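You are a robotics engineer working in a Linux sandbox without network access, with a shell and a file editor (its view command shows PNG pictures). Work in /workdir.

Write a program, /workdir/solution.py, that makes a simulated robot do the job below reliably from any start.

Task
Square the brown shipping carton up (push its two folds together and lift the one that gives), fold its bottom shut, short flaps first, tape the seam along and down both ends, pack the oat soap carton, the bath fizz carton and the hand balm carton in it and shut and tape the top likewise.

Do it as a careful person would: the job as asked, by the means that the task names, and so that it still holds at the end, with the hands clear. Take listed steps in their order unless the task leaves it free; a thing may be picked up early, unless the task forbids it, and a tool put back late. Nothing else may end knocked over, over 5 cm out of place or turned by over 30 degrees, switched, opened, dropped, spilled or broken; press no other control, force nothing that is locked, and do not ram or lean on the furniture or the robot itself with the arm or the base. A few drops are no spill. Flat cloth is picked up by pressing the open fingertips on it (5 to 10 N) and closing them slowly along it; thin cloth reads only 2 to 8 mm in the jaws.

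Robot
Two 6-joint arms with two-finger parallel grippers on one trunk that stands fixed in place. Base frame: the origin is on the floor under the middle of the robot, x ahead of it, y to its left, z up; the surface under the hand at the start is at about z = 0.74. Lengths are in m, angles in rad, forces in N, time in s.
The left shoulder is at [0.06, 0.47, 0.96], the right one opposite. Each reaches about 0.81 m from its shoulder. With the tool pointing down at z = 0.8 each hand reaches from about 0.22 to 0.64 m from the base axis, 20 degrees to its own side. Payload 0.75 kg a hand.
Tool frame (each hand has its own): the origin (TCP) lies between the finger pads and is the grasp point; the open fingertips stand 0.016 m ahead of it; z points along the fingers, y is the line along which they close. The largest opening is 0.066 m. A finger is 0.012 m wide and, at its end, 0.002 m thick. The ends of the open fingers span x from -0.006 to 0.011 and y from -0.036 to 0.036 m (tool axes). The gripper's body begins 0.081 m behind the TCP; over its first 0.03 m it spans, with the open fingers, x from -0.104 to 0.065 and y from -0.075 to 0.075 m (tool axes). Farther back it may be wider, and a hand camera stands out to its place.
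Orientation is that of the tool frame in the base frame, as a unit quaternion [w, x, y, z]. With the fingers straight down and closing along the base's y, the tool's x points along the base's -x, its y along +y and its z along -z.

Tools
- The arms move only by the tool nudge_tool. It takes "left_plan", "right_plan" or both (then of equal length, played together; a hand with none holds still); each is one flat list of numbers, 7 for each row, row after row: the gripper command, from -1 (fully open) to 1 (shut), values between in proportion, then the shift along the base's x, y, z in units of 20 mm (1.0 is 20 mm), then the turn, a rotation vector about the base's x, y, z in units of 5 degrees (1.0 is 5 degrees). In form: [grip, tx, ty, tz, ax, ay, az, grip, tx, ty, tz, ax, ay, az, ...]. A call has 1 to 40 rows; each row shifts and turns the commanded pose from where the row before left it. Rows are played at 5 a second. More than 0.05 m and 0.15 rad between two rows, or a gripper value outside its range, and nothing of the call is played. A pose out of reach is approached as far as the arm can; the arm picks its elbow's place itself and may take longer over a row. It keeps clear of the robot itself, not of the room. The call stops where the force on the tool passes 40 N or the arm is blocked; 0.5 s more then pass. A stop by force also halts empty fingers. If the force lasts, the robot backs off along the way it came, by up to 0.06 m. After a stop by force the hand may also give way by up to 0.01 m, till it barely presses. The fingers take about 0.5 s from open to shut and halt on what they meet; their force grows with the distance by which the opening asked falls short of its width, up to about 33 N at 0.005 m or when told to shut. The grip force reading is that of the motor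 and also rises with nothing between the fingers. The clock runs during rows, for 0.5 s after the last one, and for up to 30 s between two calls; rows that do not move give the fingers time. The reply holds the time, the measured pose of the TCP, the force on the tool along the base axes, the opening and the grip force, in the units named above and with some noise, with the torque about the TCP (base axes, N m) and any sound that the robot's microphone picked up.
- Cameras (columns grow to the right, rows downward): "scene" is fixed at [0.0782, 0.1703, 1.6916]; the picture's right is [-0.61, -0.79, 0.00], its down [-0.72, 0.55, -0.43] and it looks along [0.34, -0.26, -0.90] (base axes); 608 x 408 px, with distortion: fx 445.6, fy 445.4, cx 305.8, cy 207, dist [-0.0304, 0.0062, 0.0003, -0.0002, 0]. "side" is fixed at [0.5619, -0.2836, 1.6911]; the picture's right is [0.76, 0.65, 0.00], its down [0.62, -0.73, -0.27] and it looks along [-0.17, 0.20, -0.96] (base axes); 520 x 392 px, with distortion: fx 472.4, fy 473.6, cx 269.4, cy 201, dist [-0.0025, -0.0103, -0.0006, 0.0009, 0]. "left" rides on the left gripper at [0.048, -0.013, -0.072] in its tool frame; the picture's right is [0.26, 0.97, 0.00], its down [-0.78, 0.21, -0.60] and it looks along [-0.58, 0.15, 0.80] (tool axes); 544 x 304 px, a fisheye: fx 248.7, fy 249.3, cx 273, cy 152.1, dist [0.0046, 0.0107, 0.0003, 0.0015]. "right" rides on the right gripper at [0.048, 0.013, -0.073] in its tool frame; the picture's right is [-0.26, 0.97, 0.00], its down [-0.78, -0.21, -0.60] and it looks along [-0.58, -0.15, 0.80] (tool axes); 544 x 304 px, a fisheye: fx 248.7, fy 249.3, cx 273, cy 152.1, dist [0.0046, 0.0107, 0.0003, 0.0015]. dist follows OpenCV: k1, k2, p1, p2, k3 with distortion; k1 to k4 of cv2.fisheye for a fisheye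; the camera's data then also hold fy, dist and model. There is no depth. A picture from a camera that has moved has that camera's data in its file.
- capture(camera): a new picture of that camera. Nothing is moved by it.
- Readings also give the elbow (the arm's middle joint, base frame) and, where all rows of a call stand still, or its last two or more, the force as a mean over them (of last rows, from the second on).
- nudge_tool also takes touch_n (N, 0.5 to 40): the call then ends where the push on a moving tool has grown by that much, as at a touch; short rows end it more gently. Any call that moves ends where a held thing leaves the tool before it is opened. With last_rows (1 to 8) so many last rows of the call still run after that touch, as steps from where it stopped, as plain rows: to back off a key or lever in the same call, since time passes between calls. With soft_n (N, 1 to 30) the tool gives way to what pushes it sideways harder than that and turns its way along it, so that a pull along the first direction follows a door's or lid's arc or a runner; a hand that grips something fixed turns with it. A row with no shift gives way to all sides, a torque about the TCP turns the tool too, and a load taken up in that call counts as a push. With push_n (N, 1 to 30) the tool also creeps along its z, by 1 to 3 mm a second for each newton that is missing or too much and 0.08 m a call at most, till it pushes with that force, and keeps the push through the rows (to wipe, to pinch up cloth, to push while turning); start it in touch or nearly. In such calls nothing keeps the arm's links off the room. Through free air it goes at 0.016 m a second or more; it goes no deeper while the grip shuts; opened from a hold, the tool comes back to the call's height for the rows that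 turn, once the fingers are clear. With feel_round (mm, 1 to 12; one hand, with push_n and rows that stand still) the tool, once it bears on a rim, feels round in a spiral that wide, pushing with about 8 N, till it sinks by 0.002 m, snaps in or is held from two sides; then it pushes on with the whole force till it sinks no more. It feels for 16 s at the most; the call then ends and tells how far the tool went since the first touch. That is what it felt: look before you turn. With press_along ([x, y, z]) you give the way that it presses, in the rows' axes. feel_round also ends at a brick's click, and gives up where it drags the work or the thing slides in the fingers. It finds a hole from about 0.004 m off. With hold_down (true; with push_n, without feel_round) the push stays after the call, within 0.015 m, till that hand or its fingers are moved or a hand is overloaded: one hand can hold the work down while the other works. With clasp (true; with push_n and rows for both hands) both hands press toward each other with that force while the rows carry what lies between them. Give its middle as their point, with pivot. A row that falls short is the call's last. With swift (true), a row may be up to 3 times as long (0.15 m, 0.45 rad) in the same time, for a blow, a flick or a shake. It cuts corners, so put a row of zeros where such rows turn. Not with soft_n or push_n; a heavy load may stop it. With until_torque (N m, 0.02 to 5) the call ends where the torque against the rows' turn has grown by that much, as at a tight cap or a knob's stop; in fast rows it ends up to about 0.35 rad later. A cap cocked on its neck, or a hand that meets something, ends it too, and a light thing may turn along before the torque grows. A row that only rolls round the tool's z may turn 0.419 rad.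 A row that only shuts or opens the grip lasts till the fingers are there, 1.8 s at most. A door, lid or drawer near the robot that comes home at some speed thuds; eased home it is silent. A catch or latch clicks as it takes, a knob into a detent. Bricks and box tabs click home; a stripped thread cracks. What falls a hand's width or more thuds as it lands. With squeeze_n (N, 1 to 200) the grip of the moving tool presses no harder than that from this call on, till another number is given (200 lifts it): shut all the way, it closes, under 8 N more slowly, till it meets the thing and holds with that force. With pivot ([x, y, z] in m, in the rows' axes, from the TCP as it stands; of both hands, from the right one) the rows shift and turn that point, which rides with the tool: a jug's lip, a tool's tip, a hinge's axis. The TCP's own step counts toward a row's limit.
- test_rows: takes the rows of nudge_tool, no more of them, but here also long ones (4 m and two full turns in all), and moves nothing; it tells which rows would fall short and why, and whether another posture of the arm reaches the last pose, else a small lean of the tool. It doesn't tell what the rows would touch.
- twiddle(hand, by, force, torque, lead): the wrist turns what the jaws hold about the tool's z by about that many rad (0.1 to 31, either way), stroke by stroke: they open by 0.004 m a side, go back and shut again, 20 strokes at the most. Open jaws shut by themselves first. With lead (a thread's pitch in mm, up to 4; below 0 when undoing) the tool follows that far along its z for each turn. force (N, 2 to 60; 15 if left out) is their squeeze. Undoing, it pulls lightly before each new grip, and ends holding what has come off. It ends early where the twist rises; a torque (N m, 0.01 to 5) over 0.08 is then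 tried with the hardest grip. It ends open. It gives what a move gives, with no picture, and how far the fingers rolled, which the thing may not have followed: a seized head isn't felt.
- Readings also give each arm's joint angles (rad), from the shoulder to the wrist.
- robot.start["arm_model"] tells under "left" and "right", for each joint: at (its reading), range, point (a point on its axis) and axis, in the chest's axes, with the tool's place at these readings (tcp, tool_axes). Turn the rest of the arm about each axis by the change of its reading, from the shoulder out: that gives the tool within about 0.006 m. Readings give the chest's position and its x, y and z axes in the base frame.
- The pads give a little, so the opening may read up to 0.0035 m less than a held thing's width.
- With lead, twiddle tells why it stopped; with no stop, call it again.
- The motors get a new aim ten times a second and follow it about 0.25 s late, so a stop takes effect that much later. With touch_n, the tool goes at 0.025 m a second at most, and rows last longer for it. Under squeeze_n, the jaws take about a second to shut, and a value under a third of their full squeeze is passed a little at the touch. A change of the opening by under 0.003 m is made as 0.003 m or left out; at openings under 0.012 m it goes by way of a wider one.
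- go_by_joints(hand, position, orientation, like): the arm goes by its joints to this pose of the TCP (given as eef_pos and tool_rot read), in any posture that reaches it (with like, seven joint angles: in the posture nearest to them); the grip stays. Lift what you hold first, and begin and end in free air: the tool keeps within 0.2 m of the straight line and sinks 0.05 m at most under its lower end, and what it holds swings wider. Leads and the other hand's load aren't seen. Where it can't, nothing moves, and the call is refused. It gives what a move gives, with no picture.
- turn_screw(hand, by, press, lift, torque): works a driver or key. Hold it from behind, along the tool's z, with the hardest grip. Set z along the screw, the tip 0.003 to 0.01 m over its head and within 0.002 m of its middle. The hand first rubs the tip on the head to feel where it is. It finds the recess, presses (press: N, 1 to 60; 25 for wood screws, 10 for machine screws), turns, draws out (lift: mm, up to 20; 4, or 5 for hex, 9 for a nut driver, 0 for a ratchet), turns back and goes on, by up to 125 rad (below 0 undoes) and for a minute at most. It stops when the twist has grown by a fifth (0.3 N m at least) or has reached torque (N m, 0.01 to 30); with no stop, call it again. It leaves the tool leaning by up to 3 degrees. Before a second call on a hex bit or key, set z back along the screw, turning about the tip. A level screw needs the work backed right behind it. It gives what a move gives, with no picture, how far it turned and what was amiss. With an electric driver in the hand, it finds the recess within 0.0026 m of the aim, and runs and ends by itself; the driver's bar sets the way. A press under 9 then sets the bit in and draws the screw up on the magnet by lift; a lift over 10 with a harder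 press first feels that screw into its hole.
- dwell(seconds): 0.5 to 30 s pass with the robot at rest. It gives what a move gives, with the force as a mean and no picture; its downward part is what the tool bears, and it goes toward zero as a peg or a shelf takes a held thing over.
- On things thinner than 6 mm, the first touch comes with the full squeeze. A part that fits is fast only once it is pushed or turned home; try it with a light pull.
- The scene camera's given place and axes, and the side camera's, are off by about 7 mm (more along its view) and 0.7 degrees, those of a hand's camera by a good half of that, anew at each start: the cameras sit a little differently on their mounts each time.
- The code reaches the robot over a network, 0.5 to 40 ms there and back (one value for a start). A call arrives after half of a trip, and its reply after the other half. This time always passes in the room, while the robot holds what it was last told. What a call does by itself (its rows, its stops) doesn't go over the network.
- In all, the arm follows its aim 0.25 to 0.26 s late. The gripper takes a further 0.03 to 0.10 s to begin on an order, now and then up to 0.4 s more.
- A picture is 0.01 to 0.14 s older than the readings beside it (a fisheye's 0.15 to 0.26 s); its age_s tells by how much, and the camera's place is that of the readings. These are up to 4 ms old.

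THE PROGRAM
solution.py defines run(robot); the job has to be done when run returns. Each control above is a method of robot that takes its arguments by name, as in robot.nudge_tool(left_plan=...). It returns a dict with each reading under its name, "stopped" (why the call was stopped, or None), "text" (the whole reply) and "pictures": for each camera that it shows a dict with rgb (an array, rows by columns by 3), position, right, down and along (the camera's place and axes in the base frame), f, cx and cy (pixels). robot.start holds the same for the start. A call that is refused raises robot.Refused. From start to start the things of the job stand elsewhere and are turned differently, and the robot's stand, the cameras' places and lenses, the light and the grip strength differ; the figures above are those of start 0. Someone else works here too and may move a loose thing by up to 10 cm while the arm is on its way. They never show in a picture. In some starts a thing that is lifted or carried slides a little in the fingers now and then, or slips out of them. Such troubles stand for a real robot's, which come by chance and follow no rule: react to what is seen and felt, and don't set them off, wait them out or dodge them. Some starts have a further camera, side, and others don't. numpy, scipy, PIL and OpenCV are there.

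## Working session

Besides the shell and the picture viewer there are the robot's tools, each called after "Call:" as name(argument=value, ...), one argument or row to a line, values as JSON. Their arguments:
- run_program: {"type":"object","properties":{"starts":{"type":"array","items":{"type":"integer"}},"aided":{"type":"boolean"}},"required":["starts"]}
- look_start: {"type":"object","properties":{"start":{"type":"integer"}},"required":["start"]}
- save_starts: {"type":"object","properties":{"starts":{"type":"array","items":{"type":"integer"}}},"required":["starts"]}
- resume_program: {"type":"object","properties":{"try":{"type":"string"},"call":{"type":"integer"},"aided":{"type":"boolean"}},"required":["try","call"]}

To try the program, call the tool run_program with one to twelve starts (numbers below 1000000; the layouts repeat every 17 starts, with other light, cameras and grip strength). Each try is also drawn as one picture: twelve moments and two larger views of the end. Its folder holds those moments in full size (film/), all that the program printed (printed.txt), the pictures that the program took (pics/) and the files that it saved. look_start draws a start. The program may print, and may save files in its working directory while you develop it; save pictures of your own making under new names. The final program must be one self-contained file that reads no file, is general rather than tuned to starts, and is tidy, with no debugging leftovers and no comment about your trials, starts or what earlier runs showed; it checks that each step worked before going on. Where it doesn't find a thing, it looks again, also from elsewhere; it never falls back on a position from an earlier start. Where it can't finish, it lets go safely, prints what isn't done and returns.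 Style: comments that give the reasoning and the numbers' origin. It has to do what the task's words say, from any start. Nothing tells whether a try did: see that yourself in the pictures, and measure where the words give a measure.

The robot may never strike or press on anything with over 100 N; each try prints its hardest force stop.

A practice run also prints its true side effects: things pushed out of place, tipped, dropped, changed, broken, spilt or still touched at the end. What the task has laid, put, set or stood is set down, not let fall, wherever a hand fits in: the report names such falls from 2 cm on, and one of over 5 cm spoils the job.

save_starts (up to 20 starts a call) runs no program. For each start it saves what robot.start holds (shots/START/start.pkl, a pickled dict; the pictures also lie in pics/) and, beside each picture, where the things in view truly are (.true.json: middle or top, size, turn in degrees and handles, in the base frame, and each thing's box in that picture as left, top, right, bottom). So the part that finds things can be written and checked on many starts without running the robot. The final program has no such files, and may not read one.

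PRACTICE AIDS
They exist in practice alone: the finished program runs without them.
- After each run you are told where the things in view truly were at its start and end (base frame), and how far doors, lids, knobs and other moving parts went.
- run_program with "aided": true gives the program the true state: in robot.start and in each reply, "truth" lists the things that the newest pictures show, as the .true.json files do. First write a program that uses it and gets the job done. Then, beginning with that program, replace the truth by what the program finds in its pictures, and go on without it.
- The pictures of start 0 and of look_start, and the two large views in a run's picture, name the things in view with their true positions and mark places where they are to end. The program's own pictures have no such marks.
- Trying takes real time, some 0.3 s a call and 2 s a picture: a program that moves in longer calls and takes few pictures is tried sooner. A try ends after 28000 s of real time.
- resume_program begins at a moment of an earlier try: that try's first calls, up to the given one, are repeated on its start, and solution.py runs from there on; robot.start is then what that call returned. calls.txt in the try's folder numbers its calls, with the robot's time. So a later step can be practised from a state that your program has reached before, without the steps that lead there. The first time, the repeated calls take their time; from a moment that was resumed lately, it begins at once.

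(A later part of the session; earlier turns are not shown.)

```bash
cd /workdir; ls; wc -l src/*; cat solution.py
```

```text
build.py
dev
fm
lg
mont.py
pics
runs
sf
shots
solution.py
src
st
start0
t0.py
t1.py
v
vv
   141 src/10_geometry.py
   454 src/20_arm.py
   170 src/30_camera.py
   179 src/40_vision.py
   218 src/50_things.py
   216 src/55_cell.py
   115 src/60_moving.py
   147 src/62_squaring.py
   112 src/64_flaps.py
   213 src/66_taping.py
   203 src/68_packing.py
   100 src/80_job.py
  2268 total
import sys; sys.path.insert(0,'/workdir/dev')
from hooks import *
def run(robot): go(robot,goods=1,patience=5)
```

```bash
cd /workdir; cat src/60_moving.py src/62_squaring.py
```

```text
# ======================================================================================
# Moving the carton. The two arms share only a small part of the table, so each step first
# has the carton brought to a site that suits it.
#
# A fingertip has a good hold on card when it points within 16 degrees of square at it, or
# when it is tipped so far that the finger's back touches. In between it slides.
# ======================================================================================

SWIVELS, EITHER_WAY = (0, -12, 12, -24, 24), (0, 180)


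def floppy(cell):
    """Until its bottom is taped, the table's friction would shear or trip the squared carton."""
    return cell.carton.posture != "flat" and not cell.sealed


def sliding(cell, goal, arm, touch, push, swivels=SWIVELS):
    """A hand's way while the carton slides to `goal`, in the frame of its present site:
    above, near, touching, pushing, going along in stages, and all that in reverse."""
    start = cell.carton.frame
    stages = [start.inverse() @ between(start, goal, part) for part in np.linspace(0, 1, 5)]
    coming = [touch.shifted(0.08 * Z - 0.04 * unit(push)), touch.shifted(-0.015 * unit(push)), touch, touch.but(push=push)]
    along = [coming[-1].shifted(0.008 * floppy(cell) * Z).within(stage) for stage in stages]
    return Way(arm, coming + along + [aim.within(stages[-1]) for aim in coming[::-1]], swivels, EITHER_WAY)


def dragging(cell, goal, u=(RIGHT_FOLD - END) / 2):
    """The flat carton under the right fingertips. They cannot turn it; they only twist on it."""
    touch = Aim(vec(u, 0, 0.012), slanted(90, 0), WIDEST)
    return [sliding(cell, goal, cell.right, touch, -7 * Z, (0, -45, 45, 90))]


def steering(cell, goal):
    """The flat carton under both hands, far apart. The left one reaches it with a finger's back."""
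    touch = Aim(vec(-0.08, 0, 0.008), slanted(0, 44, -90))
    return [sliding(cell, goal, cell.left, touch, -8 * Z, (0, 20, -20, 40, 60)), *dragging(cell, goal, 0.17)]


def clasping(cell, goal):
    """The squared carton's ends between the backs of the fingers: below where the tape comes,
    but so high that the hands' rails pass over the flaps."""
    carton = cell.carton
    height = max(0.085, carton.shape()[..., 2].max() - 0.1)
    lean = height * np.tan(carton.skew) * carton.lies
    return [sliding(cell, goal, arm, Aim(vec(lean + arm.side * END, 0, height), slanted(90 + 90 * arm.side, 35, 90 * arm.side)),
                    -7 * arm.side * X) for arm in cell.arms]


def carry(cell, stance, ways, lifts):
    """Follow the ways of a clasp or a drag. Going up, the arms lag by as much as 15 mm, and
    unequally. So at each of the aims numbered in `lifts`, their heights are put right."""
    def follow(first, last, **options):
        stance.move({way.arm: way.aims[first:last] for way in ways}, **options)

    follow(1, 2, rest=2)
    cell.trim(*stance.styles)
    follow(2, 4, step=0.005)
    biases = {arm: arm.bias for arm in stance.styles}
    for first, last in zip([3, *lifts], [*lifts, -5]):
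        follow(first + 1, last + 1, step=0.008, turn=4 * DEG, rest=2)
        if last > 0:
            cell.trim(*stance.styles, only=Z, within=0.003)
    if cell.carton.posture == "flat":  # pressed to the table, it holds the hands back by some 10 mm
        cell.trim(*stance.styles, only=(X, Y), within=0.003)
    for arm, bias in biases.items():
        arm.bias = bias
    follow(-4, -3, step=0.006, rest=2)
    follow(-3, None, step=0.012, rest=0)


def shift(cell, goal, means):
    """Slide the carton over the table to `goal`, and look where it has got to."""
    stance = stand_by(cell, *means(cell, goal))
    carry(cell, stance, means(cell, goal), [4] * floppy(cell))
    cell.note_carton(cell.carton.but(frame=goal))
    locate(cell, cell.carton)


def search_site(cell, needs, means):
    """A site with good ease that is not needlessly far, and its ease: by trying at random,
    first round the usual site and then ever closer round the best one."""
    here, best = cell.carton.frame, (-np.inf, None, None)
    outline = here.local(cell.carton.outline())
    for k, scale in enumerate([*[1.2] * 100, *np.geomspace(1, 0.1, 250)]):
        near = needs.usual if k < 100 else best[1]
        x, y, yaw = (*near.p[:2], near.yaw) + scale * cell.random.normal(size=3) * (0.03, 0.05, 12 * DEG)
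        site = on_table(x, y, here.yaw if means is dragging else yaw)
        floor = best[0] + apart(here, site)
        ease = cell.ease(needs, site, floor) if floor < 1 else floor
        if ease > floor:
            # The way there needs only half as much ease as the work.
            passed = [here.local(between(here, site, part).world(outline)) for part in (0.5, 0.75)]
            ease = min(ease, 2 * cell.ease(Needs(means(cell, site), np.vstack(passed)), here, floor / 2))
        if ease > floor:
            best = ease - apart(here, site), site, ease
    return best[1:]


def choose_site(cell, needs, means):
    """The search can get stuck in a poor place; then it starts over."""
    results = [search_site(cell, needs, means)]
    while len(results) < 5 and results[-1][1] < 0.6:
        results.append(search_site(cell, needs, means))
    return max(results, key=lambda result: result[1])


def bring(cell, needs, means=clasping, least=0.15):
    """Try to have the carton stand where `needs` are met with at least that ease."""
    for _ in range(5):
        now = cell.ease(needs, cell.carton.frame)
        site, best = choose_site(cell, needs, means) if now < 0.55 else (None, 0)
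        if now > max(least, 0.6 * best) or best < least:
            break
        shift(cell, site, means)
    return cell.ease(needs, cell.carton.frame) > least
# ======================================================================================
# Squaring the carton up, and rolling it over
# ======================================================================================

OVERBENT = 135 * DEG  # the creases spring back by some 45 degrees, so the walls go this far


def at_left_fold(out=0.0, up=0.0, push=0.0, slant=30):
    """Fingertips as a stop for the left fold. Pressed to the table, they cannot ride over it."""
    return Aim(vec(-END - out, 0, up), slanted(0, slant, -90), push=vec(push, 0, 0 if up else -4))


def at_right_fold(angle, out=0.0, up=0.0, push=0.0):
    """Fingertips on the right fold, which swings about the far end of the wall on the table.

    At first they must meet the edge of the upper layer, 9 mm up; the lower one only locks.
    """
    tip = vec(RIGHT_FOLD - 0.15, 0, 0.009 + up) + (0.15 + out) * (Ry(-angle) @ X)
    return Aim(tip, slanted(180, min(45, 22 + 0.3 * angle / DEG), 90), push=-push * X)


def in_the_notch(angle, out=0.0, press=0.0):
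    """The same fold has become a corner, with a notch between the edges of its two walls."""
    return at_right_fold(angle, out, up=-0.005).but(push=-press * vec(0.25, 0, 1))


def squaring_needs(cell):
    stages = [Carton(BASE, "lying", skew=90 * DEG - angle) for angle in DEG * vec(2, 20, 40, 90, 135)]
    rising = [in_the_notch(angle) for angle in np.linspace(0, OVERBENT, 4)[1:]]
    return Needs([Way(cell.left, [at_left_fold(0.04, 0.1), at_left_fold(0.012), at_left_fold(slant=38)], SWIVELS[:3], EITHER_WAY),
                  Way(cell.right, [at_right_fold(0, 0.03, 0.1), at_right_fold(0, 0.012), *rising], SWIVELS[:3], EITHER_WAY)],
                 np.vstack([stage.outline() for stage in stages]), on_table(0.39, -0.16, -85 * DEG))


def prise_open(cell, stance):
    """Push the folds together and lift the right one, until the layers part."""
    left, right = cell.arms

    def squeeze(angle, force, up):
        stance.move({left: at_left_fold(push=force), right: at_right_fold(angle * DEG, up=up, push=force)}, step=0.005, rest=2)
        if max(length(arm.tip - arm.aim.tip) for arm in cell.arms) > 0.02:
            raise Trouble("a fingertip slipped off its fold")
        return length(right.tip - left.tip)

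    # The layer's edge is 3.5 mm thick, which is too fine for the pictures: feel for the table.
    stance.move({left: at_left_fold(0.012, 0.02), right: at_right_fold(0, 0.015, 0.02)})
    stance.move({left: at_left_fold(0.007, 0.005), right: at_right_fold(0, 0.015, -0.002)}, step=0.005)
    for up in -0.0065, -0.008, -0.0095, -0.011:
        stance.move({left: at_left_fold(0.006), right: at_right_fold(0, 0.015, up).but(push=-5 * Z)}, step=0.003, rest=2)
        if right.force[2] > 9:
            break
    level = stance.tip(right)[2] - 0.0007  # the fingers' own give
    for height, force in (0, 19), (0.001, 22), (-0.001, 22), (0, 26), (0.0015, 26), (-0.0015, 26):
        stance.move({left: at_left_fold(0.003), right: at_right_fold(0, 0.005, level + height)}, step=0.005, rest=2)
        cell.trim(right, within=0.0005, tries=4, only=Z)
        stance.move({right: at_right_fold(0, -0.006, level + height)}, step=0.004, rest=0)
        squeeze(0, 8, level + height)
        span = squeeze(0, force, level + height)
        # The folds come 5 mm closer by 20 degrees, unless the carton only tilts as a whole.
        if squeeze(20, 0.7 * force, level + height) < span - 0.0027:
            return
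        squeeze(0, 8, level + height)
    raise Trouble("the fold did not give")


def square(cell):
    """Open the carton into a tube, and bend its walls on past square. It may be part open already."""
    left, right = cell.arms
    needs, flat = squaring_needs(cell), cell.carton.posture == "flat"
    if not flat:
        bring(cell, needs, least=0.05)
    elif not bring(cell, needs, dragging, least=0.55) and not bring(cell, needs, steering, least=0.4):
        # It has to be turned, which takes both hands, but lies out of their reach.
        bring(cell, Needs(steering(cell, cell.carton.frame), Carton(BASE).outline(), needs.usual), dragging)
        bring(cell, needs, steering)
    stance = stand_by(cell, *needs.ways)
    if flat:
        prise_open(cell, stance)
        opened = 20 * DEG
    else:
        opened = min(90 * DEG - cell.carton.skew, 80 * DEG)
        stance.move({left: at_left_fold(0.012, 0.02), right: in_the_notch(opened, 0.025)}, rest=2)
        cell.trim(left, right)
        stance.move({left: [at_left_fold(0.007, 0.003), at_left_fold(0.004)],
                     right: [in_the_notch(opened, out) for out in (0.01, 0)]}, step=0.004)
    # The left hand leans back as its wall comes up. Then it has to leave, and the right one
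    # pins the carton to the table.
    rising = [(at_left_fold(push=5, slant=slant), at_right_fold(angle * DEG, up=up, push=push)) for angle, slant, up, push
              in ((30, 30, 0, 5), (45, 33, 0, 5), (60, 36, 0, 5), (72, 38, -0.003, 4), (85, 38, -0.005, 4)) if angle * DEG > opened]
    rising.append((rising[-1][0], in_the_notch(85 * DEG, press=14)))
    stance.move(dict(zip(cell.arms, map(list, zip(*rising)))), step=0.005, rest=2)
    if length(right.tip - right.aim.tip) > 0.02:
        raise Trouble("the walls did not come up")
    cell.bear(right, Z)
    stance.move({left: [at_left_fold(0.005, 0.003, slant=38), at_left_fold(0.03, 0.03, slant=38), at_left_fold(0.09, 0.25)]}, rest=0)
    stance.move({right: [in_the_notch(angle, press=press) for angle, press in zip(np.linspace(85 * DEG, OVERBENT, 9),
                                                                                  np.linspace(14, 8, 9))]}, step=0.007, rest=20)
    stance.move({right: [in_the_notch(angle, out) for angle, out in zip(np.linspace(OVERBENT, 70 * DEG, 7),
                                                                        np.geomspace(0.001, 0.06, 7))]}, step=0.01)
    cell.note_carton(Carton(stance.site, "lying", skew=4 * DEG))
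    locate(cell, cell.carton)


def rolling(cell):
    """Ways for two hands that clasp the end walls, lift the carton 20 mm clear, and roll it.

    A quarter turn stands it up, and half a turn takes it from bottom up to upright. The fingertips
    pass on only some 0.03 N m, so the axis has to go nearly through the centre of gravity. That lies
    63 mm above a shut bottom, by the card's areas; at 74 mm, the hands just keep off the table.
    """
    carton, above = cell.carton, 0.074
    if carton.lies:
        sense = -1 if carton.posture == "bottom near" else 1
        axis = vec(HALF_WIDTH * np.sin(carton.skew), sense * (DEPTH / 2 - above), HALF_WIDTH + CARD / 2)
        angles = -sense * np.arange(0, 91, 15)
    else:
        axis, angles = vec(0, 0, carton.rim - above), -np.arange(90, 271, 15)
    around = (carton.frame.local(carton.outline()) - axis) @ Rx((angles[0] - angles) * DEG)
    depths = -around[..., 2].min(1)
    heights = np.maximum.accumulate(depths) + 0.02
    stages = [(angles[0], axis[2]), *zip(angles, heights), (angles[-1], depths[-1] + CARD / 2)]
    ways = []
    for arm in cell.arms:
        # The hands point 9 degrees down from square at their walls. The joints' friction may take 4 N off the push.
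        along = [Aim(vec(axis[0] + arm.side * END, axis[1], height),
                     turned(carton.skew * Rx(angle * DEG) @ Y) @ slanted(90 + 90 * arm.side, 81, -arm.side * angle),
                     push=-11 * arm.side * X) for angle, height in stages]
        coming, going = ([aim.but(push=0 * X).shifted(vec(arm.side * out, 0, up))
                          for out, up in ((0.05, 0.1), (0.015, 0.003), (0, 0))] for aim in (along[0], along[-1]))
        ways.append(Way(arm, coming + along + going[::-1], spins=(0, -90 * arm.side, 180)))
    swept = np.vstack([points + (*axis[:2], height) for points, height in zip(around[::2], heights[::2])])
    return Needs(ways, swept, on_table(0.37, -0.2, -90 * DEG))


def shut_postures(frame):
    return [Carton(frame, "bottom up", SHUT, taped=True), *(Carton(frame, posture) for posture in ("upright", *FALLEN))]


def roll(cell):
    bring(cell, rolling(cell))
    stance = stand_by(cell, *rolling(cell).ways)
    ways = rolling(cell).ways
    carry(cell, stance, ways, [4, 6, 8])
    frame = stance.site @ Frame((ways[0].aims[-3].tip + ways[1].aims[-3].tip) / 2 * (1, 1, 0), np.eye(3))
    expected = shut_postures(frame) if cell.sealed else [Carton(frame, "bottom up", skew=cell.carton.skew)]
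    cell.things["carton"] += expected[0].blocks()
    locate(cell, *expected)
```

```bash
cd /workdir; cat src/55_cell.py src/80_job.py
```

```text
# ======================================================================================
# Knowing where the things are, and choosing where to work
# ======================================================================================

@dataclass(frozen=True)
class Way:
    """The aims that a hand will pass, in the frame of its work. It may take any style among
    the `swivels` and `spins` (see `Aim.within`), and come close to the things it `touches`."""

    arm: Arm
    aims: list
    swivels: tuple = (0,)
    spins: tuple = (0,)
    touches: tuple = ("carton",)
    held: np.ndarray = None  # what it will then carry, as in `Arm`
    load: tuple = NO_LOAD


@dataclass(frozen=True)
class Needs:
    """What a step needs of the carton's site: ways for the hands, and room for `swept` points.
    The search for a site begins at the `usual` one, which follows from the arms' reach."""

    ways: list
    swept: np.ndarray
    usual: Frame = None


class Cell(Rig):
    """The rig, together with what it knows of the things."""

    def __init__(self, robot):
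        super().__init__(robot)
        self.carton = self.gun = None
        self.home = None     # where the gun belongs, from when it is picked up until it is back
        self.hanging = None  # how the gun sits in the right hand (see `gun_grip`)
        self.sealed, self.packed = [], []  # the postures in which tape was seen to hold; the goods inside

    def note_carton(self, carton):
        self.carton, self.things["carton"] = carton, carton.blocks()

    def note_gun(self, frame):
        self.gun, self.things["tape gun"] = frame, gun_blocks(frame)

    def judge(self, way, site, enough=1.0, floor=-np.inf):
        """The best style for a way at a site: its ease, the style, and the wrist's bend.

        An ease of 1 means 10 degrees short of every joint's end, 15 mm clear of all things, and
        0.8 N m to spare. The search ends at `enough`, and spends no time on what is under `floor`.
        """
        arm, blocks, best = way.arm, self.blocks(*way.touches), (floor, None, None)
        for style in itertools.product(way.swivels, way.spins):
            aims = [aim.within(site, *style) for aim in way.aims]
            room, bend = arm.best_bend(aims)
            ease = room / (10 * DEG)
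            for aim in aims:
                if ease > best[0]:
                    q = arm.solve(aim.tip, aim.R, bend)
                    ease = min(ease, clearance(arm.shape(q, aim.gap, way.held, bare=0.03), blocks) / 0.015,
                               arm.reserve(q, way.load) / 0.8 if way.load[1] else ease)
            if ease > best[0]:
                best = ease, style, bend
            if ease >= enough:
                break
        return best

    def ease(self, needs, site, floor=-np.inf):
        """The least ease among the ways and the swept room of `needs`, up to 1."""
        least = min(1, clearance(site.world(needs.swept), self.blocks("table", "carton")) / 0.015)
        for way in needs.ways:
            if least > floor:
                least = min(least, self.judge(way, site, least, floor)[0])
        return least

    def look(self, arm, target, distance=0.34, unlike=(), side=Z, cone=1.2):
        """A picture of `target` from a free place near the hand, but away from earlier views.

        The place lies toward `side`, give or take `cone` as much sideways. A hand that holds
        something down stays where it is.
        """
        if arm.busy:
            return [View(self, arm)]

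        def cost(aim):
            eye = Frame(aim.tip, aim.R)(*MOUNT[arm.name].p)
            novelty = min([0.15] + [length(eye - view.eye.p) for view in unlike])
            return np.abs(arm.solve(aim.tip, aim.R) - arm.q) @ SWING - 8 * novelty

        neighbour = self.other(arm).cloud()
        gap = WIDEST if arm.held is None else arm.aim.gap
        aims = [looking(arm, target + distance * unit(side + cone * self.random.uniform(-1, 1, 3) * (1, 1, 0)), target,
                        self.random.uniform(-100, 100)).but(gap=gap) for _ in range(400)]
        for aim in sorted(aims, key=cost):
            q = arm.solve(aim.tip, aim.R)
            if arm.comfortable(q):
                points, sight = arm.shape(q, gap, arm.held), np.linspace(aim.tip, target, 8)
                if clearance(points, self.blocks()) > 0.04 and neighbour.query([*points, *sight])[0].min() > 0.05:
                    route = self.route(arm, aim, 1, attempts=40)
                    if route:
                        self.follow(arm, route, gap)
                        return [View(self, arm)]
        return []


def identify(cell, views, points):
    """Find every thing in the calibrated views, and level the calibration on their heights."""
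    carton, found, height = find_carton(views, Carton(on_table(0.4, -0.15, -90 * DEG)), 0.22, 66 * DEG)
    goods = {name: find_good(views, name, vec(0.45, 0.1), 0.4, TABLE + BOARD[2]) for name in GOODS}
    gun = find_gun(views, vec(0.45, -0.5), 0.4)
    missing = [name for name, thing in {"flat carton": found > 0.55, "tape gun": gun, **goods}.items() if not thing]
    if missing:
        raise Trouble("cannot find the " + " and the ".join(missing))
    level = np.mean([height, gun.p[2] - TABLE - GUN_HEIGHT]
                    + [good.frame.p[2] - good.half[2] - TABLE - BOARD[2] for good in goods.values()])
    for arm in cell.arms:
        arm.errors[14] -= level
        arm.aim = arm.aim.shifted(-level * Z)
    for view in views:
        view.place()
    cell.note_carton(carton)
    cell.note_gun(on_table(*gun.p[:2], gun.yaw, GUN_HEIGHT))
    cell.things.update({name: [good] for name, good in goods.items()})
    cell.things["board"] = [find_board(views, goods.values())]
    cell.things["leaflet"] = [find_leaflet(points - level * Z, cell.random)]


def take_stock(cell):
    """Calibrate the arms and find the things; what is missed is looked for from other places."""
    # Until they are found: room for low things anywhere, and for tall ones at the back.
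    cell.things["unknown"] = [Block((0.15, -0.8, 0.7), (1, 0.6, 0.86)), Block((0.55, -0.6, 0.7), (1, 0.2, 1.01))]
    cell.park(*cell.arms)
    views = survey(cell, scatter=0.03 if cell.left.errors.any() else 0.0)
    identify(cell, views, calibrate(cell, views))
    del cell.things["unknown"]


def locate(cell, *expected):
    """Find the carton, in one of the expected states, with both hands' cameras from ever more places."""
    # Once the bottom is shut, the outlines do not tell it from the top; its tape does.
    views, by_tape = [], cell.sealed and len({state.posture for state in expected}) > 1
    for reach in 0.06, 0.12, 0.2:
        for arm in cell.arms:
            views += cell.look(arm, expected[0].outline().mean(0), unlike=views)
        if len(views) > 2 or len(expected) == 1:
            for carton, found, _ in sorted((find_carton(views, state, reach) for state in expected), key=lambda result: -result[1]):
                if found > 0.55 and not (by_tape and tape_seen(views, carton.bottom).sum() < 3):
                    return cell.note_carton(carton)
    raise Trouble("cannot find the carton")


def apart(first, second):
    """About how far a carton's ends move between two frames."""
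    return length(first.p - second.p) + HALF_LENGTH * abs(wrapped(first.yaw - second.yaw))


def between(first, second, part):
    return on_table(*(first.p + part * (second.p - first.p))[:2], first.yaw + part * wrapped(second.yaw - first.yaw))


class Stance:
    """Hands that have gone to the first aims of their ways, and now work in the site's frame."""

    def __init__(self, cell, site, *ways):
        self.cell, self.site, self.styles, self.swept, goals = cell, site, {}, [], {}
        for way in ways:
            ease, style, bend = cell.judge(way, site, enough=1.2)
            if ease <= 0:
                raise Trouble("the hands have no room there")
            aims = [aim.within(site, *style) for aim in way.aims]
            self.styles[way.arm], goals[way.arm] = style, (aims[0], bend)
            self.swept += [way.arm.shape(way.arm.solve(aim.tip, aim.R, bend), aim.gap, way.held) for aim in aims]
        cell.travel({**self.hindrances(), **goals})

    def hindrances(self):
        """Where to send a free hand that has no part in the work but is in its way."""
        return {arm: parked(arm) for arm in self.cell.arms if arm not in self.styles and not arm.busy
                and arm.cloud().query(np.vstack(self.swept), distance_upper_bound=0.06)[0].min() < 0.05}

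    def move(self, ways, **options):
        return self.cell.move({arm: [aim.within(self.site, *self.styles[arm]) for aim in listed(way)]
                               for arm, way in ways.items()}, **options)

    def tip(self, arm):
        return self.site.local(arm.tip)


def stand_by(cell, *ways):
    """Take a stance at the carton and look once more: someone may have moved it meanwhile.

    From so near, the views can confirm its place, but are too narrow to find a new one.
    """
    stance = Stance(cell, cell.carton.frame, *ways)
    views = [View(cell, arm) for arm in stance.styles if arm.held is None]
    views = views or cell.look(cell.left, cell.carton.outline().mean(0), 0.38)
    cell.travel(stance.hindrances())
    carton, found, *_ = fit_carton(views, cell.carton, 0.003)
    if found > 0.42 and apart(stance.site, carton.frame) < 0.007:
        if len(views) > 1:
            cell.note_carton(carton)
            stance.site = carton.frame
        return stance
    locate(cell, cell.carton)
    if apart(stance.site, cell.carton.frame) > 0.015:
        raise Trouble("the carton was not where it had been seen")
    return Stance(cell, cell.carton.frame, *ways)


def still_there(view, frame, shape, name):
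    """A thing's frame, refined by a last view from near by; trouble if it has been moved."""
    def frame_at(*numbers):
        return frame @ Frame(vec(*numbers[:3]), Rz(numbers[3]))

    numbers, found, _ = fit(lambda *n: frame_at(*n).world(shape), np.zeros(4), (0.003, 0.003, 0.001, DEG), tones([view]), (12, 8, 5, 3))
    if found < 0.4 or length(numbers[:3]) > 0.007:
        raise Trouble(f"the {name} was not where it had been seen")
    return frame_at(*numbers)
# ======================================================================================
# The job
# ======================================================================================

def close(cell):
    """Fold and tape the upper end; or, if its flaps stay down by themselves, inspect the tape."""
    if cell.carton.flaps.min() > 80 * DEG and tape_holds(cell):
        return cell.sealed.append(cell.carton.posture)
    bring(cell, closing_needs(cell))
    if cell.carton.flaps[:2].min() < 83 * DEG and cell.carton.flaps[2:].max() < 15 * DEG:
        tuck(cell)
    fold(cell)
    fetch_gun(cell)
    run_tape(cell)
    return_gun(cell)
    locate(cell, cell.carton.but(taped=True))


def steps_left(cell):
    """What is still to do, judged by what was last seen: pairs of a description and a step."""
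    carton = cell.carton
    early = carton is None or carton.posture in ("flat", "lying")
    steps = (("finding the things", take_stock, carton is None),
             ("squaring the carton up", square, early and (not carton or carton.posture == "flat" or abs(carton.skew) > 12 * DEG)),
             ("standing it on its top", roll, early),
             ("closing its bottom", close, "bottom up" not in cell.sealed),
             ("turning it over", roll, early or carton.posture != "upright"),
             *((f"packing the {name}", partial(pack, name=name), name not in cell.packed) for name in GOODS),
             ("closing its top", close, "upright" not in cell.sealed),
             ("putting the tape gun back", tidy_gun, cell.home is not None))
    return [(what, step) for what, step, due in steps if due]


def back_off(cell):
    """Take all force off, draw both hands back and up, and put back what they hold."""
    ways = {}
    for arm in cell.arms:
        arm.bias = np.zeros(6)
        pinching = arm.held is None and arm.gap > arm.aim.gap + 0.003
        here = Aim(arm.tip, arm.frame.R, min(WIDEST, arm.gap + 0.015) if pinching else arm.aim.gap)
        out = np.zeros(3)
        if cell.carton:
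            # A hand at a wall's outside leaves it sideways first; any other goes straight up.
            point = cell.carton.frame.local(arm.frame(*arm.contact))
            out = cell.carton.frame.R @ (np.sign(point) * (np.abs(point) > (HALF_LENGTH - 0.004, HALF_WIDTH - 0.004, np.inf)))
        ways[arm] = [here, here.shifted(0.02 * out + 0.005 * Z),
                     here.shifted(0.02 * out + np.clip(TABLE + 0.24 - arm.frame(*arm.contact)[2], 0.005, 0.2) * Z)]
    cell.move(ways, step=0.01)
    for arm in cell.arms:
        if arm.put_back:
            arm.put_back()


def possible_states(cell):
    """What the carton may look like after a step that went wrong."""
    carton, frame, skew = cell.carton, cell.carton.frame, cell.carton.skew
    if carton.posture in ("flat", "lying"):
        return [carton, Carton(frame), Carton(frame, "bottom up", skew=skew),
                *(Carton(frame, "lying", skew=angle * DEG) for angle in (5, 20, 35, 50, 65))]
    if cell.sealed and carton.posture != "upright":
        return shut_postures(frame)
    flaps = (0, 0, 0, 0), (90, 90, 0, 0), (60, 60, 0, 0), (90, 90, 25, 25)
    states = [carton, *(Carton(frame, carton.posture, DEG * vec(*angles), skew) for angles in flaps)]
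    if carton.flaps[2:].min() > 70 * DEG:  # the long flaps were down, so tape may hold them
        states += [Carton(frame, carton.posture, SHUT, skew, taped) for taped in (False, True)]
    return states


def recover(cell):
    back_off(cell)
    if cell.carton:
        locate(cell, *possible_states(cell))
    if cell.home:
        spot_gun(cell)


def attempt(what, step, cell):
    """Whether a step went through. A fit to pictures that show too little ends in a ValueError."""
    try:
        step(cell)
    except (Trouble, ValueError) as trouble:
        print(f"Trouble while {what}: {trouble}")
        return False
    return True


def run(robot):
    cell, rounds, in_order = Cell(robot), Counter(), True
    # After trouble, the next round goes to finding out how things stand.
    while steps_left(cell) and max(rounds.values(), default=0) < 14:
        what, step = steps_left(cell)[0]
        rounds[what] += 1
        in_order = attempt(what, step if in_order else recover, cell)
    for _ in range(3):
        in_order = in_order or attempt("letting go", back_off, cell)
        in_order = in_order and attempt("clearing the hands", lambda cell: cell.park(*cell.arms), cell)
        if in_order:
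            break
    undone = [what for what, _ in steps_left(cell)]
    print("Not done: " + "; ".join(undone) if undone else "The carton is packed and taped shut.")
```

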